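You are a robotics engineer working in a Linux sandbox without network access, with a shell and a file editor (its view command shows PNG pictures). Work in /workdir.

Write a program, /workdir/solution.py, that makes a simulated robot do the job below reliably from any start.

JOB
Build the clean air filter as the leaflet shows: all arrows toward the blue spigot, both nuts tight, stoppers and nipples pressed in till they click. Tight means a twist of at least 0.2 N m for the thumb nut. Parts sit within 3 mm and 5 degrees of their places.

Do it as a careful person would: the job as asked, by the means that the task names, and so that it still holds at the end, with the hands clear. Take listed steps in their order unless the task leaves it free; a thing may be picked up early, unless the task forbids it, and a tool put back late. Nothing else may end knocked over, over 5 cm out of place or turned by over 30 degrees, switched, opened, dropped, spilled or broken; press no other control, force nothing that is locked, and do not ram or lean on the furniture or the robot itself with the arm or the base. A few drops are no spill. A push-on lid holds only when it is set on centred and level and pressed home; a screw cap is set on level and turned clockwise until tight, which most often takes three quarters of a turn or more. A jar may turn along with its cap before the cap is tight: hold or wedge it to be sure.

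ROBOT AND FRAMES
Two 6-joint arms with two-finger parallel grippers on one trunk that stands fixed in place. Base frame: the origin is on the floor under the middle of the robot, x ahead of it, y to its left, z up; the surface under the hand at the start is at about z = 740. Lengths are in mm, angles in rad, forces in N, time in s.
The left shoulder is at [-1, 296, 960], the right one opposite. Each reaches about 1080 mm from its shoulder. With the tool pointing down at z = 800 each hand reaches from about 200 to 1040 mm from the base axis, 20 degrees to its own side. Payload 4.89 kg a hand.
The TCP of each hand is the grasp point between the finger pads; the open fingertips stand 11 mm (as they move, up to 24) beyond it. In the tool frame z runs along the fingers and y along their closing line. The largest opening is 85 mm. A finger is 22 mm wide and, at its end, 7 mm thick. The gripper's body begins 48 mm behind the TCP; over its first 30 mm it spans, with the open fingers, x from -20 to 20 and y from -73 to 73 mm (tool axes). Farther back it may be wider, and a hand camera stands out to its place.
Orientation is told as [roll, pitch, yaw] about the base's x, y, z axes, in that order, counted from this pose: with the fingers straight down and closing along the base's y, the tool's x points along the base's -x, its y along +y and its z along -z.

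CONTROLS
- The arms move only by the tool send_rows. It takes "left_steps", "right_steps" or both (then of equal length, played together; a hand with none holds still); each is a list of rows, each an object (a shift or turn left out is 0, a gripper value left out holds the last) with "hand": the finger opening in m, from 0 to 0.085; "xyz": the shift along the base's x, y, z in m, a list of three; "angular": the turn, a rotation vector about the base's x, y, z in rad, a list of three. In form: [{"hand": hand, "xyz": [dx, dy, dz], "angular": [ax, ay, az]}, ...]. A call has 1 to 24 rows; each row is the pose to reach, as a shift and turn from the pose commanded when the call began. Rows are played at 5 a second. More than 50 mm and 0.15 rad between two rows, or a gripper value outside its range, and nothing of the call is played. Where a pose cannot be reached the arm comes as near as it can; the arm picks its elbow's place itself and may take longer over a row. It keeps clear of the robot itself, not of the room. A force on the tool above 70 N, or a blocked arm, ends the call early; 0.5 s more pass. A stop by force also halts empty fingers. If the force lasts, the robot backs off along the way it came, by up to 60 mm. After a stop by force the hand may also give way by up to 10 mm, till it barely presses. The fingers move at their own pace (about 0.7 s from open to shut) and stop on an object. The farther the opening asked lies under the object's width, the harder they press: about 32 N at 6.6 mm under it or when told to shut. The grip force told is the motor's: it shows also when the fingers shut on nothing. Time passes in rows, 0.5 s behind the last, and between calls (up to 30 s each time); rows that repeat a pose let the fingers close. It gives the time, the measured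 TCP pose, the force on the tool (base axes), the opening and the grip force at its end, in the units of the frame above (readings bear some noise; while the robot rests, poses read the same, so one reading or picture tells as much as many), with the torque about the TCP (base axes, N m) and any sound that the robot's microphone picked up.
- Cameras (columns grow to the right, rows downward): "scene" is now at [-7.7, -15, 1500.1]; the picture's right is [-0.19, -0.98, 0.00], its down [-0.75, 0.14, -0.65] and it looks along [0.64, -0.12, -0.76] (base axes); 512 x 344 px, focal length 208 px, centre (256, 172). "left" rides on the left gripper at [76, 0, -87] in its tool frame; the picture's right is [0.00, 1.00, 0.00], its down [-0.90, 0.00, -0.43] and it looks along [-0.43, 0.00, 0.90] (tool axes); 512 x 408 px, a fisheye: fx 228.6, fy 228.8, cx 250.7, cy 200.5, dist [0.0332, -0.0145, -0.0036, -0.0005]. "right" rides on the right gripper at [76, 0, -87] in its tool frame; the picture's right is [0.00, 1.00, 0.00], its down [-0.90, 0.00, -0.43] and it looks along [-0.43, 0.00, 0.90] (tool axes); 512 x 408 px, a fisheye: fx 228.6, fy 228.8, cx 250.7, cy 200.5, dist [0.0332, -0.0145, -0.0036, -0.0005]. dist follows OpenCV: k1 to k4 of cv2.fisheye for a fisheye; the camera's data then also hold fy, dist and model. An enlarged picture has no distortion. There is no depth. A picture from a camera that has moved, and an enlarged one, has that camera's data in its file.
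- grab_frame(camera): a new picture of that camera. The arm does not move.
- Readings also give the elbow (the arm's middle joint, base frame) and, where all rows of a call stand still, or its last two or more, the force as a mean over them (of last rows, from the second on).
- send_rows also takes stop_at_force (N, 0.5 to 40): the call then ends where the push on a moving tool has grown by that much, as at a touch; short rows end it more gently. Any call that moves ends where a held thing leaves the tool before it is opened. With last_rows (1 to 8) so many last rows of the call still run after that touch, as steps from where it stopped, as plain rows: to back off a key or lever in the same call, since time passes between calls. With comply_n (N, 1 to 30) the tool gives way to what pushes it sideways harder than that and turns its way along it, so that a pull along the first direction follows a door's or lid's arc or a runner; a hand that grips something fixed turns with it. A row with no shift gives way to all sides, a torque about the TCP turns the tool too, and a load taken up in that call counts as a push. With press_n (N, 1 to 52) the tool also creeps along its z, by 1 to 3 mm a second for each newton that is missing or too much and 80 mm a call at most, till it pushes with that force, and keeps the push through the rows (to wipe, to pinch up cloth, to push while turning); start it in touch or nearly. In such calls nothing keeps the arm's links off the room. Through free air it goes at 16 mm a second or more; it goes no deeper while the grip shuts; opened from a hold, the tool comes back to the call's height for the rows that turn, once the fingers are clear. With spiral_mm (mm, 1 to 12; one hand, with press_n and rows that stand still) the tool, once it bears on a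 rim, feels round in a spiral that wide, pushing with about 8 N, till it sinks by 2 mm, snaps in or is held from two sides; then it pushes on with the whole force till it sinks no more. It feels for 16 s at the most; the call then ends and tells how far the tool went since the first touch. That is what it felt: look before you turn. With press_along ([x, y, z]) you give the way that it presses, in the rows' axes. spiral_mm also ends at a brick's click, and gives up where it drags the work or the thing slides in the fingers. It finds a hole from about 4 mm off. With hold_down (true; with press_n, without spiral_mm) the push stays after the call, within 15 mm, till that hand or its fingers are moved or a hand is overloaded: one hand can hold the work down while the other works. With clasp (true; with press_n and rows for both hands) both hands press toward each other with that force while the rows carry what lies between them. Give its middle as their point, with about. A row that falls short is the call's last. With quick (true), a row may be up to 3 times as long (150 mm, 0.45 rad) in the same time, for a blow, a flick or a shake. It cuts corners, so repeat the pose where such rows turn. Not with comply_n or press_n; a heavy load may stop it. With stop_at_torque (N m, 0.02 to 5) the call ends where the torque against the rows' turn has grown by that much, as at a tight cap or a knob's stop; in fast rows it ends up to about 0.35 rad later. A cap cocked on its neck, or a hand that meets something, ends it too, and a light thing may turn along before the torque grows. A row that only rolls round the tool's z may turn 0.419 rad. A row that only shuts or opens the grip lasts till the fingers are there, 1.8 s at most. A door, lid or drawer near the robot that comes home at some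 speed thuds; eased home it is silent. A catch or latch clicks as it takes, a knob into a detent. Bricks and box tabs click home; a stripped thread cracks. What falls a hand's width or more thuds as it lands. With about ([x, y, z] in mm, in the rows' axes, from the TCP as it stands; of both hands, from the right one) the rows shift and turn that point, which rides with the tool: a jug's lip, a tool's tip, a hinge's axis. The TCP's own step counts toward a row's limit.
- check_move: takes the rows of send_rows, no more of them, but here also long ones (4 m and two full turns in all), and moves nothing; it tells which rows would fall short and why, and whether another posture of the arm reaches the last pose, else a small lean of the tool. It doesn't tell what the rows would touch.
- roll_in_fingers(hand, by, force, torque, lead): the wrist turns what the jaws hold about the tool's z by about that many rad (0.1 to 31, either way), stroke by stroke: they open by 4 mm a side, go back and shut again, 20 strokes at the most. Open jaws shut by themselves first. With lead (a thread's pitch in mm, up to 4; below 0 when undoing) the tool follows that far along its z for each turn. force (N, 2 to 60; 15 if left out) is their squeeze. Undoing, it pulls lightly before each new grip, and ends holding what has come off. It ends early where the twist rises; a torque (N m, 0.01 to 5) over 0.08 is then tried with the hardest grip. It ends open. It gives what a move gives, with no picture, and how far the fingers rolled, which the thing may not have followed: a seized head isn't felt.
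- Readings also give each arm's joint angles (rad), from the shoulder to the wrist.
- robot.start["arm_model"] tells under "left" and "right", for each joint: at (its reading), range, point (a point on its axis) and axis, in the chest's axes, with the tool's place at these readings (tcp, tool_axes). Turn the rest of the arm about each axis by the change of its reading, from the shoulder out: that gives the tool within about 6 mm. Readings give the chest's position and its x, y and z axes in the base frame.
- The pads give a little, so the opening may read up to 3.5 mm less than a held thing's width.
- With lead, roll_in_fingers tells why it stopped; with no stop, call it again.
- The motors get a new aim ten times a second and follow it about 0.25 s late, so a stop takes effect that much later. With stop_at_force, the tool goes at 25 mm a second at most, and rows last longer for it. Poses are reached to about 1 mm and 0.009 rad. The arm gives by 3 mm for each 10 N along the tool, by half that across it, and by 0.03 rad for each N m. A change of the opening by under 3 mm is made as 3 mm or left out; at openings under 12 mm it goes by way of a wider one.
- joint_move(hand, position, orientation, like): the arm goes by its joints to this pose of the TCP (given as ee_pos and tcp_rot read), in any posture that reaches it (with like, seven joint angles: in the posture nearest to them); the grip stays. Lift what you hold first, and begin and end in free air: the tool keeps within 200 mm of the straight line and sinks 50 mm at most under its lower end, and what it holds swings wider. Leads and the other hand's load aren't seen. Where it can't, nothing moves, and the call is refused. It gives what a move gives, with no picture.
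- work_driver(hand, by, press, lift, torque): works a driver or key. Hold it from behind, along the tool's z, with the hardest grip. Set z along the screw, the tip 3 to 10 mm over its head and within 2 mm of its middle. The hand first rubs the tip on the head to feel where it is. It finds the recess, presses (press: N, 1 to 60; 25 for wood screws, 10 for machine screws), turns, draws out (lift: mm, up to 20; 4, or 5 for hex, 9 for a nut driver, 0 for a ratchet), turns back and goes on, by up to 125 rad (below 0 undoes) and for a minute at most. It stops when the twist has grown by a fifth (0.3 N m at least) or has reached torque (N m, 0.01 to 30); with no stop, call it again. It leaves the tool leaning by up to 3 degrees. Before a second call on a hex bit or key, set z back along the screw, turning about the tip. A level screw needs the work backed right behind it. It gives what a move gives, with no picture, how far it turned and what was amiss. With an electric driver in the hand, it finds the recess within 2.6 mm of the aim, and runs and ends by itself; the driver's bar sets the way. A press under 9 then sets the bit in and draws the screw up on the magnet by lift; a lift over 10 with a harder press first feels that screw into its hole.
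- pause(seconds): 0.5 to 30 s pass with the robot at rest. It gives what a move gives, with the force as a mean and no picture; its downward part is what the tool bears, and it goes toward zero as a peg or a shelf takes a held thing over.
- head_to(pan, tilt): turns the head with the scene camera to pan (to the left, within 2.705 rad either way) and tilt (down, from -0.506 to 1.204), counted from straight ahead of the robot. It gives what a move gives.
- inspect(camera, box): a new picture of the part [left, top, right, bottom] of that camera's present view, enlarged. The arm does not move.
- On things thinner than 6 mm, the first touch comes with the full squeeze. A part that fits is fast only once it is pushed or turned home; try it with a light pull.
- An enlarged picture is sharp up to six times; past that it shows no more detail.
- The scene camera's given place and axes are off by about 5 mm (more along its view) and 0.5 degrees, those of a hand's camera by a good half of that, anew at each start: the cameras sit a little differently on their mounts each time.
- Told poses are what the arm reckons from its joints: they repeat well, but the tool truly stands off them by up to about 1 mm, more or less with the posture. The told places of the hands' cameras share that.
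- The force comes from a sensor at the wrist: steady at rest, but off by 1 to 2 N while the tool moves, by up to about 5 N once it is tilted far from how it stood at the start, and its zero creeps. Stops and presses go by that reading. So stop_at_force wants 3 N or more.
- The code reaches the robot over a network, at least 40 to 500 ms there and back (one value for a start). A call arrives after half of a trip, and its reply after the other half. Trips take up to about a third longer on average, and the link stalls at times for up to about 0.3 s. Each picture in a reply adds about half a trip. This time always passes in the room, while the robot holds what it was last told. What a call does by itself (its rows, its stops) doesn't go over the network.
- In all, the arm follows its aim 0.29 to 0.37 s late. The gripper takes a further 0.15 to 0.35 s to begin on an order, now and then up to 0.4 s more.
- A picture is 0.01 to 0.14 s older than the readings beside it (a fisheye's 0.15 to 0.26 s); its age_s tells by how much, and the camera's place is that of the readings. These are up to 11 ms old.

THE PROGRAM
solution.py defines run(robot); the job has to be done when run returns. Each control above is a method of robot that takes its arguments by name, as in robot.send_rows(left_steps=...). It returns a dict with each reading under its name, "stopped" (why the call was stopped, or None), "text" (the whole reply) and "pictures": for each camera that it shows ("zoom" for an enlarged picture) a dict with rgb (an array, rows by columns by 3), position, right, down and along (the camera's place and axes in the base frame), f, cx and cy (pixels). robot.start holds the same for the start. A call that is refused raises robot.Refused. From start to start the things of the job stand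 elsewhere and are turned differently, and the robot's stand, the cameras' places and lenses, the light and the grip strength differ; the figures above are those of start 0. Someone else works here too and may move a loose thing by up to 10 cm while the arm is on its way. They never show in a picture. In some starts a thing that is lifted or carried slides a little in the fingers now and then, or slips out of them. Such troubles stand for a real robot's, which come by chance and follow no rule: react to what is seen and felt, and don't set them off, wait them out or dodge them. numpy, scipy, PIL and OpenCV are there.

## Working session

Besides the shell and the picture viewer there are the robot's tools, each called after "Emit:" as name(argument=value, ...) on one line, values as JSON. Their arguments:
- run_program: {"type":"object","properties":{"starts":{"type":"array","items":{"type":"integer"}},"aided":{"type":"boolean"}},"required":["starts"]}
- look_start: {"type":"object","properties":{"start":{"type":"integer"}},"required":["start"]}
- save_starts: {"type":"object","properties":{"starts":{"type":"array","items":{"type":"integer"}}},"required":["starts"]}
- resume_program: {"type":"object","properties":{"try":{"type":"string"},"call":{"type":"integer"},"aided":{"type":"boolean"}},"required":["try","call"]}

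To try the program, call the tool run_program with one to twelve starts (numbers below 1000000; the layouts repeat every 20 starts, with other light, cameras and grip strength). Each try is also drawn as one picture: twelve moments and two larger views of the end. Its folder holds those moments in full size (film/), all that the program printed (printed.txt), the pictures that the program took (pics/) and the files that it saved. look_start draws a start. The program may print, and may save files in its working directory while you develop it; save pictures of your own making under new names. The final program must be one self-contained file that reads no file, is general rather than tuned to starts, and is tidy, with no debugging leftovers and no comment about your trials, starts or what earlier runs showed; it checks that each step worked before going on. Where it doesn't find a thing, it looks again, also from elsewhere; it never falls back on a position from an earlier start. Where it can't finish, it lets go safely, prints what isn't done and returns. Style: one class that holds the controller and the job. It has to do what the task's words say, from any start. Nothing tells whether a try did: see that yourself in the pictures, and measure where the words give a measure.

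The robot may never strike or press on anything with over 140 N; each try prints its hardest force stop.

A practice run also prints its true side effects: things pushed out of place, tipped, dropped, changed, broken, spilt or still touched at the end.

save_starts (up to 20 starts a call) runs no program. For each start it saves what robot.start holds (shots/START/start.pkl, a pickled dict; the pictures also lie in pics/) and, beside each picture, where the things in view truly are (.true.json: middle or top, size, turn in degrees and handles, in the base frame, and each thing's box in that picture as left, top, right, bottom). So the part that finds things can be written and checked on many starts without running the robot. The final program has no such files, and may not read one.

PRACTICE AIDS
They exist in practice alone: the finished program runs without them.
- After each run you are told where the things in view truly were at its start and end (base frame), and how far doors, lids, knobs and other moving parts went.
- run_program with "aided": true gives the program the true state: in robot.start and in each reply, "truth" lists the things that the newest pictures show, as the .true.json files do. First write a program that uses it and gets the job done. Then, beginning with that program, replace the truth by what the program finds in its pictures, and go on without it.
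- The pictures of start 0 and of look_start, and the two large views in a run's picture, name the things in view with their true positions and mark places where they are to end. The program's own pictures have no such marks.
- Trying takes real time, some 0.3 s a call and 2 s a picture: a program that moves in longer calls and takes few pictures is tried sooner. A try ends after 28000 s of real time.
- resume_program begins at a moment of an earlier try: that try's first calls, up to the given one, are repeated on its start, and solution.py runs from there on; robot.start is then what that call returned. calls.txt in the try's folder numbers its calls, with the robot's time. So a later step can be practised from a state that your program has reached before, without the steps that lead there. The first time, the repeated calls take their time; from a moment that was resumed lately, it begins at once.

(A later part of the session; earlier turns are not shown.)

Emit:
run_program(starts=[202,203,204,205,208,212,215,216])

```text
start 202: the program ran to its end; ended at 1151 s after 429 calls; force stops 0; side effects: none; picture: runs/013_start202/film.png
truly, at the start (base frame, mm): filter housing middle [700.0, -130.0, 783.0], turned -90.0 degrees; mesh guard middle [577.0, -301.0, 770.0], turned 120.0 degrees; coarse cartridge middle [704.0, 171.0, 770.0], turned -32.0 degrees; medium cartridge middle [498.0, -551.0, 770.0], turned 64.0 degrees; fine cartridge middle [858.0, 191.0, 770.0], turned 133.0 degrees; carbon cartridge middle [565.0, -422.0, 770.0], turned -108.0 degrees; absolute cartridge middle [504.0, 208.0, 770.0], turned -120.0 degrees; safety cartridge middle [714.0, -535.0, 770.0], turned 119.0 degrees; flow straightener middle [801.0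, 6.0, 770.0], turned 169.0 degrees; housing cover middle [448.0, -222.0, 755.0], turned -87.0 degrees; blanking stopper middle [523.0, -44.0, 748.0], turned 149.0 degrees; blanking stopper middle [653.0, 124.0, 748.0], turned 4.0 degrees; pressure nipple middle [509.0, 46.0, 748.0], turned -135.0 degrees; pressure nipple middle [611.0, 85.0, 748.0], turned -84.0 degrees; blanking stopper middle [797.0, -239.0, 748.0], turned -135.0 degrees; thumb nut middle [565.0, 126.0, 747.0], turned 65.0 degrees
truly, at the end (base frame, mm): filter housing middle [700.0, -130.0, 783.0], turned -90.0 degrees; mesh guard middle [700.0, 3.0, 778.0], turned -90.0 degrees; coarse cartridge middle [700.0, -35.0, 778.0], turned -90.0 degrees; medium cartridge middle [700.0, -73.0, 778.0], turned -90.0 degrees; fine cartridge middle [700.0, -111.0, 778.0], turned -90.0 degrees; carbon cartridge middle [699.0, -149.0, 778.0], turned -90.0 degrees; absolute cartridge middle [699.0, -187.0, 778.0], turned -90.0 degrees; safety cartridge middle [699.0, -225.0, 778.0], turned -91.0 degrees; flow straightener middle [700.0, -263.0, 778.0], turned -90.0 degrees; housing cover middle [700.0, -129.0, 824.0], turned -90.0 degrees; blanking stopper middle [700.0, -53.0, 820.0], turned -171.0 degrees; blanking stopper middle [700.0, -15.0, 820.0], turned 131.0 degrees; pressure nipple middle [699.0, -167.0, 829.0], turned -79.0 degrees; pressure nipple middle [611.0, 85.0, 748.0], turned -84.0 degrees; blanking stopper middle [699.0, -243.0, 820.0], turned -167.0 degrees; thumb nut middle [700.0, 47.0, 824.0], turned -62.0 degrees
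red nipple: it is not seen between the fingers
red nipple: it does not stand in its hole
red nipple: it does not stand in its hole
red nipple: it does not stand in its hole
red nipple: it does not stand in its hole
red nipple: it does not stand in its hole
red nipple: it does not stand in its hole
red nipple: it does not stand in its hole
red nipple: it does not stand in its hole
red nipple: it does not stand in its hole
red nipple: it does not stand in its hole
red nipple: it does not stand in its hole
red nipple: it does not stand in its hole
red nipple: it does not stand in its hole
gave up on the red nipple
Not done: red nipple, blue nipple

start 203: the program ran to its end; ended at 815 s after 289 calls; force stops 13, the hardest at 84 N; side effects: none; picture: runs/013_start203/film.png
truly, at the start (base frame, mm): filter housing middle [654.0, -76.0, 783.0], turned -90.0 degrees; mesh guard middle [555.0, -484.0, 770.0], turned 52.0 degrees; coarse cartridge middle [571.0, 341.0, 770.0], turned -109.0 degrees; medium cartridge middle [507.0, -316.0, 770.0], turned -142.0 degrees; fine cartridge middle [753.0, -64.0, 770.0], turned -165.0 degrees; carbon cartridge middle [394.0, -308.0, 770.0], turned -70.0 degrees; absolute cartridge middle [571.0, 197.0, 770.0], turned 178.0 degrees; safety cartridge middle [678.0, -411.0, 770.0], turned 167.0 degrees; flow straightener middle [689.0, 252.0, 770.0], turned -2.0 degrees; housing cover middle [420.0, -71.0, 755.0], turned -94.0 degrees; blanking stopper middle [753.0, 167.0, 748.0], turned 11.0 degrees; blanking stopper middle [530.0, -217.0, 748.0], turned 139.0 degrees; pressure nipple middle [545.0, 109.0, 748.0], turned 172.0 degrees; pressure nipple middle [736.0, 107.0, 748.0], turned -172.0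 degrees; blanking stopper middle [799.0, -356.0, 748.0], turned -60.0 degrees; thumb nut middle [750.0, 348.0, 747.0], turned -55.0 degrees
truly, at the end (base frame, mm): filter housing middle [549.0, -107.0, 797.0], turned -40.0 degrees; mesh guard middle [446.0, -23.0, 792.0], turned -40.0 degrees; coarse cartridge middle [475.0, -47.0, 792.0], turned -40.0 degrees; medium cartridge middle [505.0, -72.0, 792.0], turned -39.0 degrees; fine cartridge middle [534.0, -95.0, 792.0], turned -40.0 degrees; carbon cartridge middle [563.0, -120.0, 792.0], turned -40.0 degrees; absolute cartridge middle [592.0, -144.0, 792.0], turned -40.0 degrees; safety cartridge middle [622.0, -168.0, 792.0], turned -40.0 degrees; flow straightener middle [651.0, -193.0, 792.0], turned -39.0 degrees; housing cover middle [549.0, -108.0, 838.0], turned -39.0 degrees; blanking stopper middle [753.0, 167.0, 748.0], turned 11.0 degrees; pressure nipple middle [545.0, 109.0, 748.0], turned 172.0 degrees; pressure nipple middle [736.0, 107.0, 748.0], turned -172.0 degrees; thumb nut middle [412.0, 5.0, 841.0], turned 105.0 degrees; thumb nut middle [564.0, -331.0, 747.0], turned 117.0 degrees; parts block middle [533.0, -95.0, 748.0], turned -87.0 degrees
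thumb nut: it did not get tight
thumb nut: the housing is not where it was
thumb nut: stopped in row 14 (left hand): the force on the tool passed its limit at 84 N (the readings are from after the stop); the commanded pose is now the measured one
thumb nut: stopped in row 8 (left hand): the force on the tool passed its limit at 70 N (the readings are from after the stop); the commanded pose is now the measured one
thumb nut: stopped in row 7 (left hand): the force on the tool passed its limit at 80 N (the readings are from after the stop); the commanded pose is now the measured one
thumb nut: stopped in row 7 (left hand): the force on the tool passed its limit at 70 N (the readings are from after the stop); the commanded pose is now the measured one
thumb nut: stopped in row 7 (left hand): the force on the tool passed its limit at 70 N (the readings are from after the stop); the commanded pose is now the measured one
thumb nut: stopped in row 7 (left hand): the force on the tool passed its limit at 70 N (the readings are from after the stop); the commanded pose is now the measured one
thumb nut: stopped in row 7 (left hand): the force on the tool passed its limit at 70 N (the readings are from after the stop); the commanded pose is now the measured one
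thumb nut: stopped in row 7 (left hand): the force on the tool passed its limit at 70 N (the readings are from after the stop); the commanded pose is now the measured one
thumb nut: stopped in row 7 (left hand): the force on the tool passed its limit at 70 N (the readings are from after the stop); the commanded pose is now the measured one
thumb nut: stopped in row 7 (left hand): the force on the tool passed its limit at 70 N (the readings are from after the stop); the commanded pose is now the measured one
thumb nut: stopped in row 7 (left hand): the force on the tool passed its limit at 70 N (the readings are from after the stop); the commanded pose is now the measured one
thumb nut: stopped in row 7 (left hand): the force on the tool passed its limit at 70 N (the readings are from after the stop); the commanded pose is now the measured one
gave up on the thumb nut
stopped in row 7 (left hand): the force on the tool passed its limit at 79 N (the readings are from after the stop); the commanded pose is now the measured one
Not done: thumb nut, thumb nut, stopper, stopper, stopper, red nipple, blue nipple

start 204: the program ran to its end; ended at 1198 s after 411 calls; force stops 0; side effects: none; picture: runs/013_start204/film.png
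truly, at the start (base frame, mm): filter housing middle [750.0, -80.0, 783.0], turned -90.0 degrees; mesh guard middle [626.0, -470.0, 770.0], turned 101.0 degrees; coarse cartridge middle [559.0, 196.0, 770.0], turned 53.0 degrees; medium cartridge middle [700.0, -407.0, 770.0], turned -28.0 degrees; fine cartridge middle [481.0, 72.0, 770.0], turned 118.0 degrees; carbon cartridge middle [692.0, -483.0, 770.0], turned -35.0 degrees; absolute cartridge middle [943.0, 332.0, 770.0], turned 58.0 degrees; safety cartridge middle [856.0, -341.0, 770.0], turned -162.0 degrees; flow straightener middle [839.0, -179.0, 770.0], turned 25.0 degrees; housing cover middle [535.0, -160.0, 755.0], turned 80.0 degrees; blanking stopper middle [693.0, -337.0, 748.0], turned 139.0 degrees; blanking stopper middle [618.0, 181.0, 748.0], turned 125.0 degrees; pressure nipple middle [642.0, -262.0, 748.0], turned 101.0 degrees; pressure nipple middle [731.0, 194.0, 748.0], turned 179.0 degrees; blanking stopper middle [855.0, -233.0, 748.0], turned 18.0 degrees; thumb nut middle [587.0, 318.0, 747.0], turned 57.0 degrees
truly, at the end (base frame, mm): filter housing middle [750.0, -80.0, 783.0], turned -90.0 degrees; mesh guard middle [750.0, 53.0, 778.0], turned -90.0 degrees; coarse cartridge middle [750.0, 14.0, 778.0], turned -90.0 degrees; medium cartridge middle [750.0, -24.0, 778.0], turned -90.0 degrees; fine cartridge middle [750.0, -62.0, 778.0], turned -90.0 degrees; carbon cartridge middle [750.0, -99.0, 778.0], turned -91.0 degrees; absolute cartridge middle [750.0, -137.0, 778.0], turned -91.0 degrees; safety cartridge middle [749.0, -175.0, 778.0], turned -90.0 degrees; flow straightener middle [749.0, -213.0, 778.0], turned -91.0 degrees; housing cover middle [750.0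, -81.0, 824.0], turned -91.0 degrees; blanking stopper middle [748.0, -195.0, 820.0], turned 119.0 degrees; blanking stopper middle [751.0, 33.0, 820.0], turned -152.0 degrees; pressure nipple middle [749.0, -119.0, 828.0], turned -89.0 degrees; pressure nipple middle [749.0, -157.0, 828.0], turned -90.0 degrees; blanking stopper middle [750.0, -5.0, 820.0], turned -87.0 degrees; thumb nut middle [749.0, -257.0, 824.0], turned -137.0 degrees
The filter is built.

start 205: the program ran to its end; ended at 1116 s after 407 calls; force stops 0; side effects: none; picture: runs/013_start205/film.png
truly, at the start (base frame, mm): filter housing middle [707.0, -141.0, 783.0], turned -92.0 degrees; mesh guard middle [824.0, -525.0, 770.0], turned -164.0 degrees; coarse cartridge middle [611.0, 232.0, 770.0], turned -135.0 degrees; medium cartridge middle [683.0, -494.0, 770.0], turned 85.0 degrees; fine cartridge middle [526.0, 149.0, 770.0], turned 101.0 degrees; carbon cartridge middle [556.0, -351.0, 770.0], turned -101.0 degrees; absolute cartridge middle [586.0, 90.0, 770.0], turned 167.0 degrees; safety cartridge middle [591.0, -280.0, 770.0], turned 126.0 degrees; flow straightener middle [721.0, 300.0, 770.0], turned 133.0 degrees; housing cover middle [500.0, -130.0, 755.0], turned -90.0 degrees; blanking stopper middle [806.0, -315.0, 748.0], turned -52.0 degrees; blanking stopper middle [528.0, -408.0, 748.0], turned 112.0 degrees; pressure nipple middle [718.0, -410.0, 748.0], turned 64.0 degrees; pressure nipple middle [476.0, 107.0, 748.0], turned -42.0 degrees; blanking stopper middle [659.0, -392.0, 748.0], turned 174.0 degrees; thumb nut middle [429.0, 18.0, 747.0], turned -10.0 degrees
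truly, at the end (base frame, mm): filter housing middle [707.0, -141.0, 783.0], turned -93.0 degrees; mesh guard middle [712.0, -8.0, 778.0], turned -93.0 degrees; coarse cartridge middle [711.0, -46.0, 778.0], turned -92.0 degrees; medium cartridge middle [709.0, -84.0, 778.0], turned -92.0 degrees; fine cartridge middle [707.0, -121.0, 778.0], turned -92.0 degrees; carbon cartridge middle [706.0, -160.0, 778.0], turned -92.0 degrees; absolute cartridge middle [704.0, -197.0, 778.0], turned -93.0 degrees; safety cartridge middle [702.0, -235.0, 778.0], turned -92.0 degrees; flow straightener middle [701.0, -274.0, 778.0], turned -93.0 degrees; housing cover middle [706.0, -141.0, 824.0], turned -93.0 degrees; blanking stopper middle [712.0, -27.0, 820.0], turned 114.0 degrees; blanking stopper middle [701.0, -255.0, 820.0], turned -161.0 degrees; pressure nipple middle [705.0, -179.0, 828.0], turned -79.0 degrees; pressure nipple middle [703.0, -217.0, 828.0], turned -94.0 degrees; blanking stopper middle [710.0, -65.0, 820.0], turned -103.0 degrees; thumb nut middle [714.0, 36.0, 824.0], turned 45.0 degrees
The filter is built.

start 208: the program ran to its end; ended at 1546 s after 562 calls; force stops 0; side effects: none; picture: runs/013_start208/film.png
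truly, at the start (base frame, mm): filter housing middle [738.0, -147.0, 783.0], turned -89.0 degrees; mesh guard middle [483.0, -224.0, 770.0], turned 158.0 degrees; coarse cartridge middle [516.0, 181.0, 770.0], turned -41.0 degrees; medium cartridge middle [640.0, -528.0, 770.0], turned 67.0 degrees; fine cartridge middle [796.0, 116.0, 770.0], turned -139.0 degrees; carbon cartridge middle [862.0, -464.0, 770.0], turned 57.0 degrees; absolute cartridge middle [589.0, 187.0, 770.0], turned -106.0 degrees; safety cartridge middle [737.0, -555.0, 770.0], turned 119.0 degrees; flow straightener middle [684.0, 154.0, 770.0], turned -78.0 degrees; housing cover middle [550.0, -130.0, 755.0], turned -90.0 degrees; blanking stopper middle [809.0, -395.0, 748.0], turned 50.0 degrees; blanking stopper middle [733.0, 113.0, 748.0], turned -68.0 degrees; pressure nipple middle [477.0, -88.0, 748.0], turned 133.0 degrees; pressure nipple middle [829.0, -32.0, 748.0], turned 92.0 degrees; blanking stopper middle [568.0, -356.0, 748.0], turned -33.0 degrees; thumb nut middle [707.0, 253.0, 747.0], turned -177.0 degrees
truly, at the end (base frame, mm): filter housing middle [738.0, -147.0, 783.0], turned -89.0 degrees; mesh guard middle [736.0, -14.0, 778.0], turned -89.0 degrees; coarse cartridge middle [736.0, -52.0, 778.0], turned -89.0 degrees; medium cartridge middle [737.0, -90.0, 778.0], turned -89.0 degrees; fine cartridge middle [737.0, -128.0, 778.0], turned -89.0 degrees; carbon cartridge middle [738.0, -166.0, 778.0], turned -90.0 degrees; absolute cartridge middle [738.0, -204.0, 778.0], turned -89.0 degrees; safety cartridge middle [739.0, -242.0, 778.0], turned -89.0 degrees; flow straightener middle [740.0, -280.0, 778.0], turned -89.0 degrees; housing cover middle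 [737.0, -147.0, 824.0], turned -89.0 degrees; blanking stopper middle [739.0, -261.0, 820.0], turned 172.0 degrees; blanking stopper middle [736.0, -71.0, 820.0], turned -55.0 degrees; pressure nipple middle [738.0, -185.0, 828.0], turned -90.0 degrees; pressure nipple middle [738.0, -223.0, 829.0], turned -70.0 degrees; blanking stopper middle [736.0, -33.0, 820.0], turned -88.0 degrees; thumb nut middle [740.0, -324.0, 824.0], turned -10.0 degrees
stopper: the right arm has no clear way
stopper: the right arm has no clear way
red nipple: it does not stand in its hole
red nipple: it does not stand in its hole
red nipple: it does not stand in its hole
red nipple: it does not stand in its hole
blue nipple: it does not stand in its hole
blue nipple: it does not stand in its hole
blue nipple: it does not stand in its hole
blue nipple: it does not stand in its hole
blue nipple: it does not stand in its hole
blue nipple: it does not stand in its hole
blue nipple: it does not stand in its hole
blue nipple: it does not stand in its hole
blue nipple: it does not stand in its hole
blue nipple: it does not stand in its hole
blue nipple: it does not stand in its hole
blue nipple: it does not stand in its hole
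blue nipple: it does not stand in its hole
gave up on the blue nipple
Not done: blue nipple

start 212: the program ran to its end; ended at 1101 s after 404 calls; force stops 0; side effects: none; picture: runs/013_start212/film.png
truly, at the start (base frame, mm): filter housing middle [600.0, -180.0, 783.0], turned -90.0 degrees; mesh guard middle [618.0, -610.0, 770.0], turned -156.0 degrees; coarse cartridge middle [576.0, 249.0, 770.0], turned 3.0 degrees; medium cartridge middle [662.0, -513.0, 770.0], turned -170.0 degrees; fine cartridge middle [710.0, 37.0, 770.0], turned 65.0 degrees; carbon cartridge middle [549.0, -474.0, 770.0], turned -125.0 degrees; absolute cartridge middle [734.0, 104.0, 770.0], turned -14.0 degrees; safety cartridge middle [420.0, -531.0, 770.0], turned -64.0 degrees; flow straightener middle [446.0, 7.0, 770.0], turned -90.0 degrees; housing cover middle [402.0, -262.0, 755.0], turned 88.0 degrees; blanking stopper middle [331.0, -219.0, 748.0], turned -164.0 degrees; blanking stopper middle [530.0, -360.0, 748.0], turned -70.0 degrees; pressure nipple middle [726.0, -452.0, 748.0], turned 66.0 degrees; pressure nipple middle [532.0, -135.0, 748.0], turned 48.0 degrees; blanking stopper middle [471.0, -459.0, 748.0], turned -64.0 degrees; thumb nut middle [707.0, -138.0, 747.0], turned 175.0 degrees
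truly, at the end (base frame, mm): filter housing middle [600.0, -180.0, 783.0], turned -90.0 degrees; mesh guard middle [599.0, -47.0, 778.0], turned -90.0 degrees; coarse cartridge middle [600.0, -85.0, 778.0], turned -90.0 degrees; medium cartridge middle [599.0, -123.0, 778.0], turned -89.0 degrees; fine cartridge middle [599.0, -161.0, 778.0], turned -90.0 degrees; carbon cartridge middle [599.0, -199.0, 778.0], turned -90.0 degrees; absolute cartridge middle [600.0, -237.0, 778.0], turned -90.0 degrees; safety cartridge middle [600.0, -275.0, 778.0], turned -90.0 degrees; flow straightener middle [599.0, -313.0, 778.0], turned -90.0 degrees; housing cover middle [600.0, -180.0, 824.0], turned -90.0 degrees; blanking stopper middle [599.0, -104.0, 820.0], turned -168.0 degrees; blanking stopper middle [599.0, -66.0, 820.0], turned -176.0 degrees; pressure nipple middle [600.0, -218.0, 828.0], turned -90.0 degrees; pressure nipple middle [600.0, -256.0, 828.0], turned -97.0 degrees; blanking stopper middle [600.0, -294.0, 820.0], turned 110.0 degrees; thumb nut middle [599.0, -3.0, 824.0], turned -107.0 degrees
blue nipple: it does not stand in its hole
blue nipple: it does not stand in its hole
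blue nipple: it does not stand in its hole
blue nipple: it does not stand in its hole
The filter is built.

start 215: the program ran to its end; ended at 2263 s after 1112 calls; force stops 0; side effects: none; picture: runs/013_start215/film.png
truly, at the start (base frame, mm): filter housing middle [750.0, -80.0, 783.0], turned -90.0 degrees; mesh guard middle [858.0, -232.0, 770.0], turned 177.0 degrees; coarse cartridge middle [752.0, 386.0, 770.0], turned 62.0 degrees; medium cartridge middle [609.0, -306.0, 770.0], turned -68.0 degrees; fine cartridge middle [788.0, 280.0, 770.0], turned -3.0 degrees; carbon cartridge middle [850.0, -138.0, 770.0], turned 66.0 degrees; absolute cartridge middle [629.0, 64.0, 770.0], turned -71.0 degrees; safety cartridge middle [843.0, -391.0, 770.0], turned -106.0 degrees; flow straightener middle [662.0, 184.0, 770.0], turned 0.0 degrees; housing cover middle [540.0, -62.0, 755.0], turned -90.0 degrees; blanking stopper middle [630.0, -254.0, 748.0], turned 103.0 degrees; blanking stopper middle [677.0, -220.0, 748.0], turned -105.0 degrees; pressure nipple middle [836.0, -41.0, 748.0], turned 137.0 degrees; pressure nipple middle [521.0, 187.0, 748.0], turned 161.0 degrees; blanking stopper middle [853.0, 22.0, 748.0], turned -159.0 degrees; thumb nut middle [563.0, 266.0, 747.0], turned -43.0 degrees
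truly, at the end (base frame, mm): filter housing middle [750.0, -80.0, 783.0], turned -90.0 degrees; mesh guard middle [750.0, 53.0, 778.0], turned -90.0 degrees; coarse cartridge middle [749.0, 15.0, 778.0], turned -90.0 degrees; medium cartridge middle [750.0, -23.0, 778.0], turned -90.0 degrees; fine cartridge middle [750.0, -61.0, 778.0], turned -90.0 degrees; carbon cartridge middle [750.0, -99.0, 778.0], turned -90.0 degrees; absolute cartridge middle [750.0, -138.0, 778.0], turned -90.0 degrees; safety cartridge middle [750.0, -175.0, 778.0], turned -90.0 degrees; housing cover middle [750.0, -81.0, 824.0], turned -90.0 degrees; pressure nipple middle [836.0, -41.0, 748.0], turned 137.0 degrees; pressure nipple middle [521.0, 187.0, 748.0], turned 161.0 degrees; blanking stopper middle [853.0, 22.0, 748.0], turned -159.0 degrees; thumb nut middle [750.0, 97.0, 827.0], turned -131.0 degrees; thumb nut middle [511.0, -64.0, 747.0], turned -96.0 degrees
thumb nut: it did not get tight
thumb nut: the fingers did not close on it
thumb nut: it would not go in
thumb nut: it would not go in
thumb nut: it would not go in
thumb nut: it would not go in
thumb nut: it would not go in
thumb nut: it would not go in
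thumb nut: it would not go in
thumb nut: it would not go in
thumb nut: it would not go in
thumb nut: it would not go in
thumb nut: it would not go in
thumb nut: it would not go in
gave up on the thumb nut
Not done: thumb nut, thumb nut, stopper, stopper, stopper, red nipple, blue nipple

start 216: the program ran to its end; ended at 1299 s after 471 calls; force stops 0; side effects: none; picture: runs/013_start216/film.png
truly, at the start (base frame, mm): filter housing middle [700.0, -80.0, 783.0], turned -90.0 degrees; mesh guard middle [709.0, -452.0, 770.0], turned -17.0 degrees; coarse cartridge middle [591.0, 128.0, 770.0], turned 157.0 degrees; medium cartridge middle [781.0, -105.0, 770.0], turned -176.0 degrees; fine cartridge middle [451.0, 261.0, 770.0], turned -28.0 degrees; carbon cartridge middle [592.0, -445.0, 770.0], turned -154.0 degrees; absolute cartridge middle [528.0, 203.0, 770.0], turned -47.0 degrees; safety cartridge middle [772.0, -382.0, 770.0], turned 164.0 degrees; flow straightener middle [745.0, 208.0, 770.0], turned -171.0 degrees; housing cover middle [482.0, -97.0, 755.0], turned -95.0 degrees; blanking stopper middle [696.0, 183.0, 748.0], turned -115.0 degrees; blanking stopper middle [787.0, 35.0, 748.0], turned -40.0 degrees; pressure nipple middle [556.0, -107.0, 748.0], turned 111.0 degrees; pressure nipple middle [627.0, 5.0, 748.0], turned -123.0 degrees; blanking stopper middle [659.0, -421.0, 748.0], turned -20.0 degrees; thumb nut middle [697.0, 375.0, 747.0], turned -146.0 degrees
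truly, at the end (base frame, mm): filter housing middle [699.0, -79.0, 783.0], turned -90.0 degrees; coarse cartridge middle [699.0, 16.0, 778.0], turned -89.0 degrees; medium cartridge middle [699.0, -22.0, 778.0], turned -90.0 degrees; fine cartridge middle [699.0, -60.0, 778.0], turned -90.0 degrees; carbon cartridge middle [699.0, -98.0, 778.0], turned -90.0 degrees; absolute cartridge middle [699.0, -136.0, 778.0], turned -90.0 degrees; safety cartridge middle [699.0, -174.0, 778.0], turned -90.0 degrees; flow straightener middle [699.0, -212.0, 778.0], turned -90.0 degrees; housing cover middle [699.0, -79.0, 824.0], turned -90.0 degrees; blanking stopper middle [698.0, 35.0, 820.0], turned -129.0 degrees; blanking stopper middle [699.0, -3.0, 820.0], turned -142.0 degrees; pressure nipple middle [699.0, -117.0, 828.0], turned -73.0 degrees; pressure nipple middle [699.0, -155.0, 828.0], turned -144.0 degrees; blanking stopper middle [700.0, -193.0, 820.0], turned 49.0 degrees; thumb nut middle [699.0, 98.0, 824.0], turned -25.0 degrees; thumb nut middle [700.0, -256.0, 824.0], turned -135.0 degrees
red nipple: it does not stand in its hole
blue nipple: the fingers did not close on it
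blue nipple: the fingers did not close on it
blue nipple: the fingers did not close on it
The filter is built.
```

```bash
cd /workdir && wc -l src/*.py dbg.py dev.py && ls runs | tail -20
```

```text
  122 src/10_geom.py
  168 src/20_models.py
  144 src/25_arm.py
  198 src/30_vision.py
  277 src/40_find.py
  179 src/45_grasps.py
  240 src/50_control.py
  346 src/60_job.py
    4 src/90_run.py
   64 dbg.py
   60 dev.py
 1802 total
011_start25
011_start48
011_start72
011_start96
012_start11
012_start16
012_start19
012_start2
012_start4
012_start5
012_start7
012_start9
013_start202
013_start203
013_start204
013_start205
013_start208
013_start212
013_start215
013_start216
```

```bash
cd /workdir && cat src/10_geom.py src/20_models.py
```

```text
"""Builds the clean air filter: eight cartridges, the cover, two nuts, three stoppers and two nipples.

Parts are found by fitting their edges to the hand cameras' pictures. Every grasp and every move is
first tried on a model of the arms and the room. Lengths are in mm; poses are 4 x 4 matrices.
"""
from functools import lru_cache
from itertools import product
from types import SimpleNamespace as Thing

import cv2
import numpy as np
from scipy import fft
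from scipy.optimize import linear_sum_assignment
from scipy.spatial.transform import Rotation

X, Y, Z = np.eye(3)
TABLE_Z = 740.0
CRUISE_Z = 862.0
TOOL_DOWN = np.diag([-1.0, 1.0, -1.0, 1.0])


# ---------------------------------------------------------------- poses

def shift(x=0.0, y=0.0, z=0.0):
    pose = np.eye(4)
    pose[:3, 3] = x, y, z
    return pose


def twist(rotvec):
    pose = np.eye(4)
    pose[:3, :3] = cv2.Rodrigues(np.asarray(rotvec, float))[0]
    return pose


def turn(axis, degrees):
    return twist(axis * np.radians(degrees))


def swing(a, b):
    """The shortest turn, as a rotation vector, that takes the direction a to the direction b."""
    axis = np.cross(a, b)
    return unit(axis) * np.arctan2(np.linalg.norm(axis), a @ b)


def inv(pose):
    return np.linalg.inv(pose)


def apply(pose, points):
    return np.asarray(points, float) @ pose[:3, :3].T + pose[:3, 3]


def unit(v):
    return v / np.maximum(np.linalg.norm(v, axis=-1, keepdims=True), 1e-9)


def rotvec_between(a, b):
    return Rotation.from_matrix(b[:3, :3] @ a[:3, :3].T).as_rotvec()


def degrees_between(a, b):
    return np.degrees(np.linalg.norm(rotvec_between(a, b)))


def distance(a, b):
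    return np.linalg.norm(a[:3, 3] - b[:3, 3])


def nudged(pose, step, axes=np.eye(3)):
    """The pose shifted by step[:3] and turned about its origin by step[3:] degrees, along the given axes."""
    moved = pose.copy()
    moved[:3, :3] = cv2.Rodrigues(axes @ np.radians(step[3:]))[0] @ pose[:3, :3]
    moved[:3, 3] += axes @ step[:3]
    return moved


def swung(pose, a, b):
    """The pose turned about its origin, by the shortest turn from the direction a to the direction b."""
    return nudged(pose, np.r_[0, 0, 0, np.degrees(swing(a, b))])


# ---------------------------------------------------------------- boxes: (x0, x1, y0, y1, z0, z1) in a frame

def placed_boxes(pose, boxes):
    """A list of (inverse pose of the box's middle, half sizes)."""
    spans = np.reshape(boxes, (-1, 3, 2))
    back = inv(pose)
    return [(shift(*-span.mean(1)) @ back, np.abs(span[:, 1] - span[:, 0]) / 2) for span in spans]


def swollen(boxes, margin):
    return [(back, half + margin) for back, half in boxes]


def box_distances(points, boxes):
    """The signed distance from each box (rows) to each point (columns)."""
    back, half = (np.array(column) for column in zip(*boxes))
    out = np.abs(points @ back[:, :3, :3].transpose(0, 2, 1) + back[:, None, :3, 3]) - half[:, None]
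    return np.linalg.norm(np.maximum(out, 0), axis=-1) + np.minimum(out.max(-1), 0)


def hidden(points, eye, boxes):
    """Which points lie behind or inside one of the boxes, as seen from the eye."""
    covered = np.zeros(points.shape[:-1], bool)
    for back, half in boxes:
        start = apply(back, eye)
        ray = apply(back, points) - start + 1e-9
        a, b = (-half - start) / ray, (half - start) / ray
        near, far = np.minimum(a, b).max(-1), np.maximum(a, b).min(-1)
        covered |= (near < far) & (near < 1) & (far > 0)
    return covered


def box_points(box, step):
    """A grid of points on the surface of a box."""
    spans = np.reshape(box, (3, 2))
    lines = [np.linspace(a, b, int(np.ceil(abs(b - a) / step)) + 1) for a, b in spans]
    grid = np.array(list(product(*lines)))
    return grid[((grid == spans[:, 0]) | (grid == spans[:, 1])).any(1)]


# ---------------------------------------------------------------- edge models: rows of (point, tangent)

def polyline(corners, z, step, closed=True):
    corners = np.array([(*c, z)[:3] for c in corners], float)
    rows = []
    for a, b in zip(corners, np.roll(corners, -1, 0) if closed else corners[1:]):
        n = max(1, round(np.linalg.norm(b - a) / step))
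        rows += [[*(a + (b - a) * (i + 0.5) / n), *unit(b - a)] for i in range(n)]
    return np.array(rows)


def rectangle(half_x, half_y, z, step, x=0.0):
    return polyline([(x - half_x, -half_y), (x + half_x, -half_y), (x + half_x, half_y), (x - half_x, half_y)], z, step)


def circle(radius, z, step, x=0.0):
    a = np.linspace(0, 2 * np.pi, max(8, round(2 * np.pi * radius / step)), endpoint=False)
    return np.stack([x + radius * np.cos(a), radius * np.sin(a), 0 * a + z, -np.sin(a), np.cos(a), 0 * a], 1)


def cuboid_edges(half, eye, step):
    """The edges of a box about the origin that border a face turned toward the eye."""
    rows = []
    for axis, s, t in product(range(3), (-1, 1), (-1, 1)):
        i, j = (axis + 1) % 3, (axis + 2) % 3
        if s * eye[i] > half[i] or t * eye[j] > half[j]:
            ends = np.zeros((2, 3))
            ends[:, axis], ends[:, i], ends[:, j] = (1 - half[axis], half[axis] - 1), s * half[i], t * half[j]
            rows.append(polyline(ends, 0, step, closed=False))
    return np.vstack(rows)


def lathe_edges(profile, eye, step):
    """The outline of a solid of revolution about z; the profile lists (z, radius) from the bottom up."""
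    zs, rs = np.array(profile, float).T
    rows = [circle(r, z, step) for z, r in profile]
    for (z0, r0), (z1, r1), side in ((a, b, s) for a, b in zip(profile, profile[1:]) for s in (-1, 1)):
        reach = np.hypot(*eye[:2])
        if z1 - z0 > 2 and reach > 2 * r0:
            a = np.arctan2(eye[1], eye[0]) + side * np.arccos(r0 / reach)
            ends = [(r * np.cos(a), r * np.sin(a), z) for z, r in ((z0, r0), (z1, r1))]
            rows.append(polyline(ends, 0, step / 2, closed=False))
    rows = np.vstack(rows)
    sight = unit(eye - rows[:, :3])[:, None]

    def pierced(depths, swell):
        probe = rows[:, None, :3] + sight * depths[:, None]
        return (np.hypot(probe[..., 0], probe[..., 1]) < np.interp(probe[..., 2], zs, rs, -9, -9) + swell).any(1)

    ahead, behind = pierced(np.arange(0.7, 40, 0.7), -0.1), pierced(-np.arange(2.0, 40, 0.7), -0.9)
    return rows[~ahead & ~behind]


SLOTS = [-133.0 + 38 * k for k in range(8)]
STUDS = (-177.0, 177.0)
STOPPER_HOLES = (-114.0, -76.0, 114.0)
NIPPLE_HOLES = {"red": 38.0, "blue": 76.0}
CARTRIDGE_HALF = np.array([8.0, 27.5, 30.0])
ARROW = [(-6.7, -17.8), (0, -17.8), (0, -23.6), (6.7, -15.2), (0, -6.8), (0, -12.6), (-6.7, -12.6)]
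COVER_ARROW = [(-57.6, -2.7), (-43.8, -2.7), (-43.8, -8.7), (-29.5, 0), (-43.8, 8.7), (-43.8, 2.7), (-57.6, 2.7)]
STEM = [(-7.6, 2.8), (-6.3, 3.85), (-0.01, 3.85), (0, 7.85)]
STOPPER = STEM + [(12.8, 7.85), (13.8, 6.85)]
NIPPLE = STEM + [(12.8, 7.85), (14, 6.6), (14.01, 4), (19, 2.8), (19.01, 4), (24, 2.8), (24.01, 4), (29, 2.8)]
NUT = [(0, 8), (4.99, 8), (5, 13.1), (14.3, 13.1), (15, 12.6)]


def cartridge_edges(eye):
    body = cuboid_edges(CARTRIDGE_HALF, eye, 2.0)
    return np.vstack([body, polyline(ARROW, 30, 0.7)]) if eye[2] > 30 else body


def nut_edges(eye):
    face = [circle(4.27, 15, 0.7)] if eye[2] > 7 else [circle(4.27, 0, 0.7), circle(8, 0, 1.0)]
    return np.vstack([lathe_edges(NUT, eye, 1.0), *face])


def stopper_edges(eye):
    outline = lathe_edges(STOPPER, eye, 1.0)
    return np.vstack([outline[outline[:, 2] < 13.5], circle(6.85, 13.8, 1.0)]) if unit(eye)[2] > 0.6 else outline


def cover_edges(eye=None):
    rings = [(u, r) for u in STUDS for r in (5.7, 8.0)]
    rings += [(u, r) for u in (*STOPPER_HOLES, *NIPPLE_HOLES.values()) for r in (5.3, 7.5)]
    rings += [(u, 12.6) for u in NIPPLE_HOLES.values()]
    gasket = [rectangle(190.5, 33, -6.5, 4), rectangle(185.2, 28.5, -7.8, 4)]
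    return np.vstack([*(circle(r, 0, 1.5, u) for u, r in rings), polyline(COVER_ARROW, 0, 1.5), *gasket])


def housing_edges(eye=None):
    rows = [rectangle(192, 34, 0, 3), rectangle(162, 28.7, 0, 3)]
    return np.vstack(rows + [polyline([(u, -30), (u, 30)], 0, 2, closed=False) for u in (-192, -162, 162, 192)])


def block_edges(eye=None):
    return np.vstack([rectangle(100, 20, 0, 4)] + [circle(5, 0, 3, u) for u in (-80, -40, 0, 40, 80)])


# Frames: z is up in the finished filter and x is along the arrow. The origin is the middle of a cartridge,
# the underside of a nut or of a plug's head, the middle of the top face of the housing, cover, block and
# table, and the middle of the leaflet's lower edge (x into its face, z up the sheet).
EDGES = {
    "cartridge": cartridge_edges,
    "nut": nut_edges,
    "stopper": stopper_edges,
    "nipple": lambda eye: lathe_edges(NIPPLE, eye, 1.0),
    "cover": cover_edges,
    "housing": housing_edges,
    "block": block_edges,
    "table": lambda eye: rectangle(350, 500, 0, 10),
    "leaflet": lambda eye: polyline([(0, 210, 0), (0, -210, 0), (0, -210, 297), (0, 210, 297)], 0, 5),
}
BOXES = {
    "cartridge": [(-8, 8, -27.5, 27.5, -30, 30)],
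    "nut": [(-13, 13, -13, 13, 0, 15)],
    "stopper": [(-8, 8, -8, 8, 0, 14), (-4, 4, -4, 4, -8, 0)],
    "nipple": [(-8, 8, -8, 8, 0, 14), (-4, 4, -4, 4, -8, 29)],
    "cover": [(-192, 192, -34, 34, -8, 0), (-18, 18, -7, 7, 0, 22)],
    "housing": [(-192, 192, 24.5, 34, -68, 0), (-192, 192, -34, -24.5, -68, 0), (-192, 192, -45, 45, -68, -60),
                (-192, -162, -34, 34, -68, 0), (162, 192, -34, 34, -68, 0), (-181, -173, -4, 4, 0, 18),
                (173, 181, -4, 4, 0, 18), (-214, -192, -13, 13, -43, -17), (192, 214, -13, 13, -43, -17)],
    "block": [(-100, 100, -20, 20, -16, 0)],
    "leaflet": [(0, 150, -212, 212, -60, 300)],
    "table": [(-350, 350, -500, 500, -200, -2),  # its top, the walls to the right and behind, the cabinet
              (-2000, 900, -900, -510, -740, 1500), (355, 900, -900, 1500, -740, 1500), (-310, 400, 510, 1500, -740, 165)],
}


def boxes_of(things):
    return [box for thing in things for box in placed_boxes(thing.pose, BOXES[thing.kind])]


LARGE = ("housing", "cover", "block", "leaflet")
# How far above its seat a part is let go or begins to be turned, and how much higher it first meets the filter.
STANDOFF = {"cartridge": 0, "cover": 0, "nut": 7.3, "stopper": 3, "nipple": 3}
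ENTRY = {"cartridge": 60, "cover": 17, "nut": 2, "stopper": 5, "nipple": 5}
PLUGS = ("stopper", "nipple")
PROFILES = {"nut": NUT, "stopper": STOPPER, "nipple": NIPPLE}
MIDDLES = {"cartridge": (0, 0, 0), "cover": (0, 0, 0), "nut": (0, 0, 10), "stopper": (0, 0, 7), "nipple": (0, 0, 7)}
OVERTURNED = {"nut": shift(z=15) @ turn(X, 180), "stopper": shift(z=14) @ turn(X, 180), "nipple": shift(z=14) @ turn(X, 180)}
# How a part usually rests on the table, and the rests by way of which it is turned over.
LYING = shift(z=8) @ turn(Y, 90)
RESTS = {"cartridge": shift(z=30), "nut": shift(), "stopper": LYING, "nipple": LYING}
HALFWAY_RESTS = {"cartridge": [shift(z=27.5) @ turn(X, 90), shift(z=27.5) @ turn(X, -90), LYING, LYING @ turn(Z, 180)],
                 "nut": [shift(z=13) @ turn(Y, 90)], "stopper": [], "nipple": []}
RED_AND_BLUE = {"housing": [(-206, 0, -20), (206, 0, -20)], "cover": [(38, 10, 0), (76, 10, 0)]}
LETTER_HEIGHTS = {"MESH": 6.5, "CARBON": 4.5}

# The leaflet's steps: name, kind, seat in the housing's frame, and how the part looks. A look is the log of red
# and of blue over green, relative to the table's; how much lighter a cartridge's arrow is than its frame, or a
# small part than what is around it; and, for the two dark grey cartridges, how much the label reads as CARBON.
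STEPS = [
    ("mesh guard", "cartridge", (SLOTS[0], 0, -30), (0.1, -0.08, 0.25, -0.3)),
    ("coarse cartridge", "cartridge", (SLOTS[1], 0, -30), (-0.3, 0.4, 0.25)),
    ("medium cartridge", "cartridge", (SLOTS[2], 0, -30), (-0.55, -0.6, 0.25)),
    ("fine cartridge", "cartridge", (SLOTS[3], 0, -30), (0.52, 0.0, -0.25)),
    ("carbon cartridge", "cartridge", (SLOTS[4], 0, -30), (0.1, -0.08, 0.25, 0.3)),
    ("absolute cartridge", "cartridge", (SLOTS[5], 0, -30), (0.12, -0.12, -0.25)),
    ("safety cartridge", "cartridge", (SLOTS[6], 0, -30), (0.45, 0.47, 0.25)),
    ("flow straightener", "cartridge", (SLOTS[7], 0, -30), (0.26, -1.05, -0.25)),
    ("cover", "cover", (0, 0, 9), ()),
    *(("thumb nut", "nut", (u, 0, 9), (0.32, -0.84, 0.06)) for u in STUDS),
    *(("stopper", "stopper", (u, 0, 9), (0.1, -0.07, -0.25)) for u in STOPPER_HOLES),
    ("red nipple", "nipple", (NIPPLE_HOLES["red"], 0, 9), (1.15, -0.15, -0.2)),
    ("blue nipple", "nipple", (NIPPLE_HOLES["blue"], 0, 9), (-0.43, 0.47, -0.1)),
]
STEPS = [Thing(name=name, kind=kind, seat=shift(*seat), look=np.append(look, [np.nan] * (4 - len(look))))
         for name, kind, seat, look in STEPS]
```

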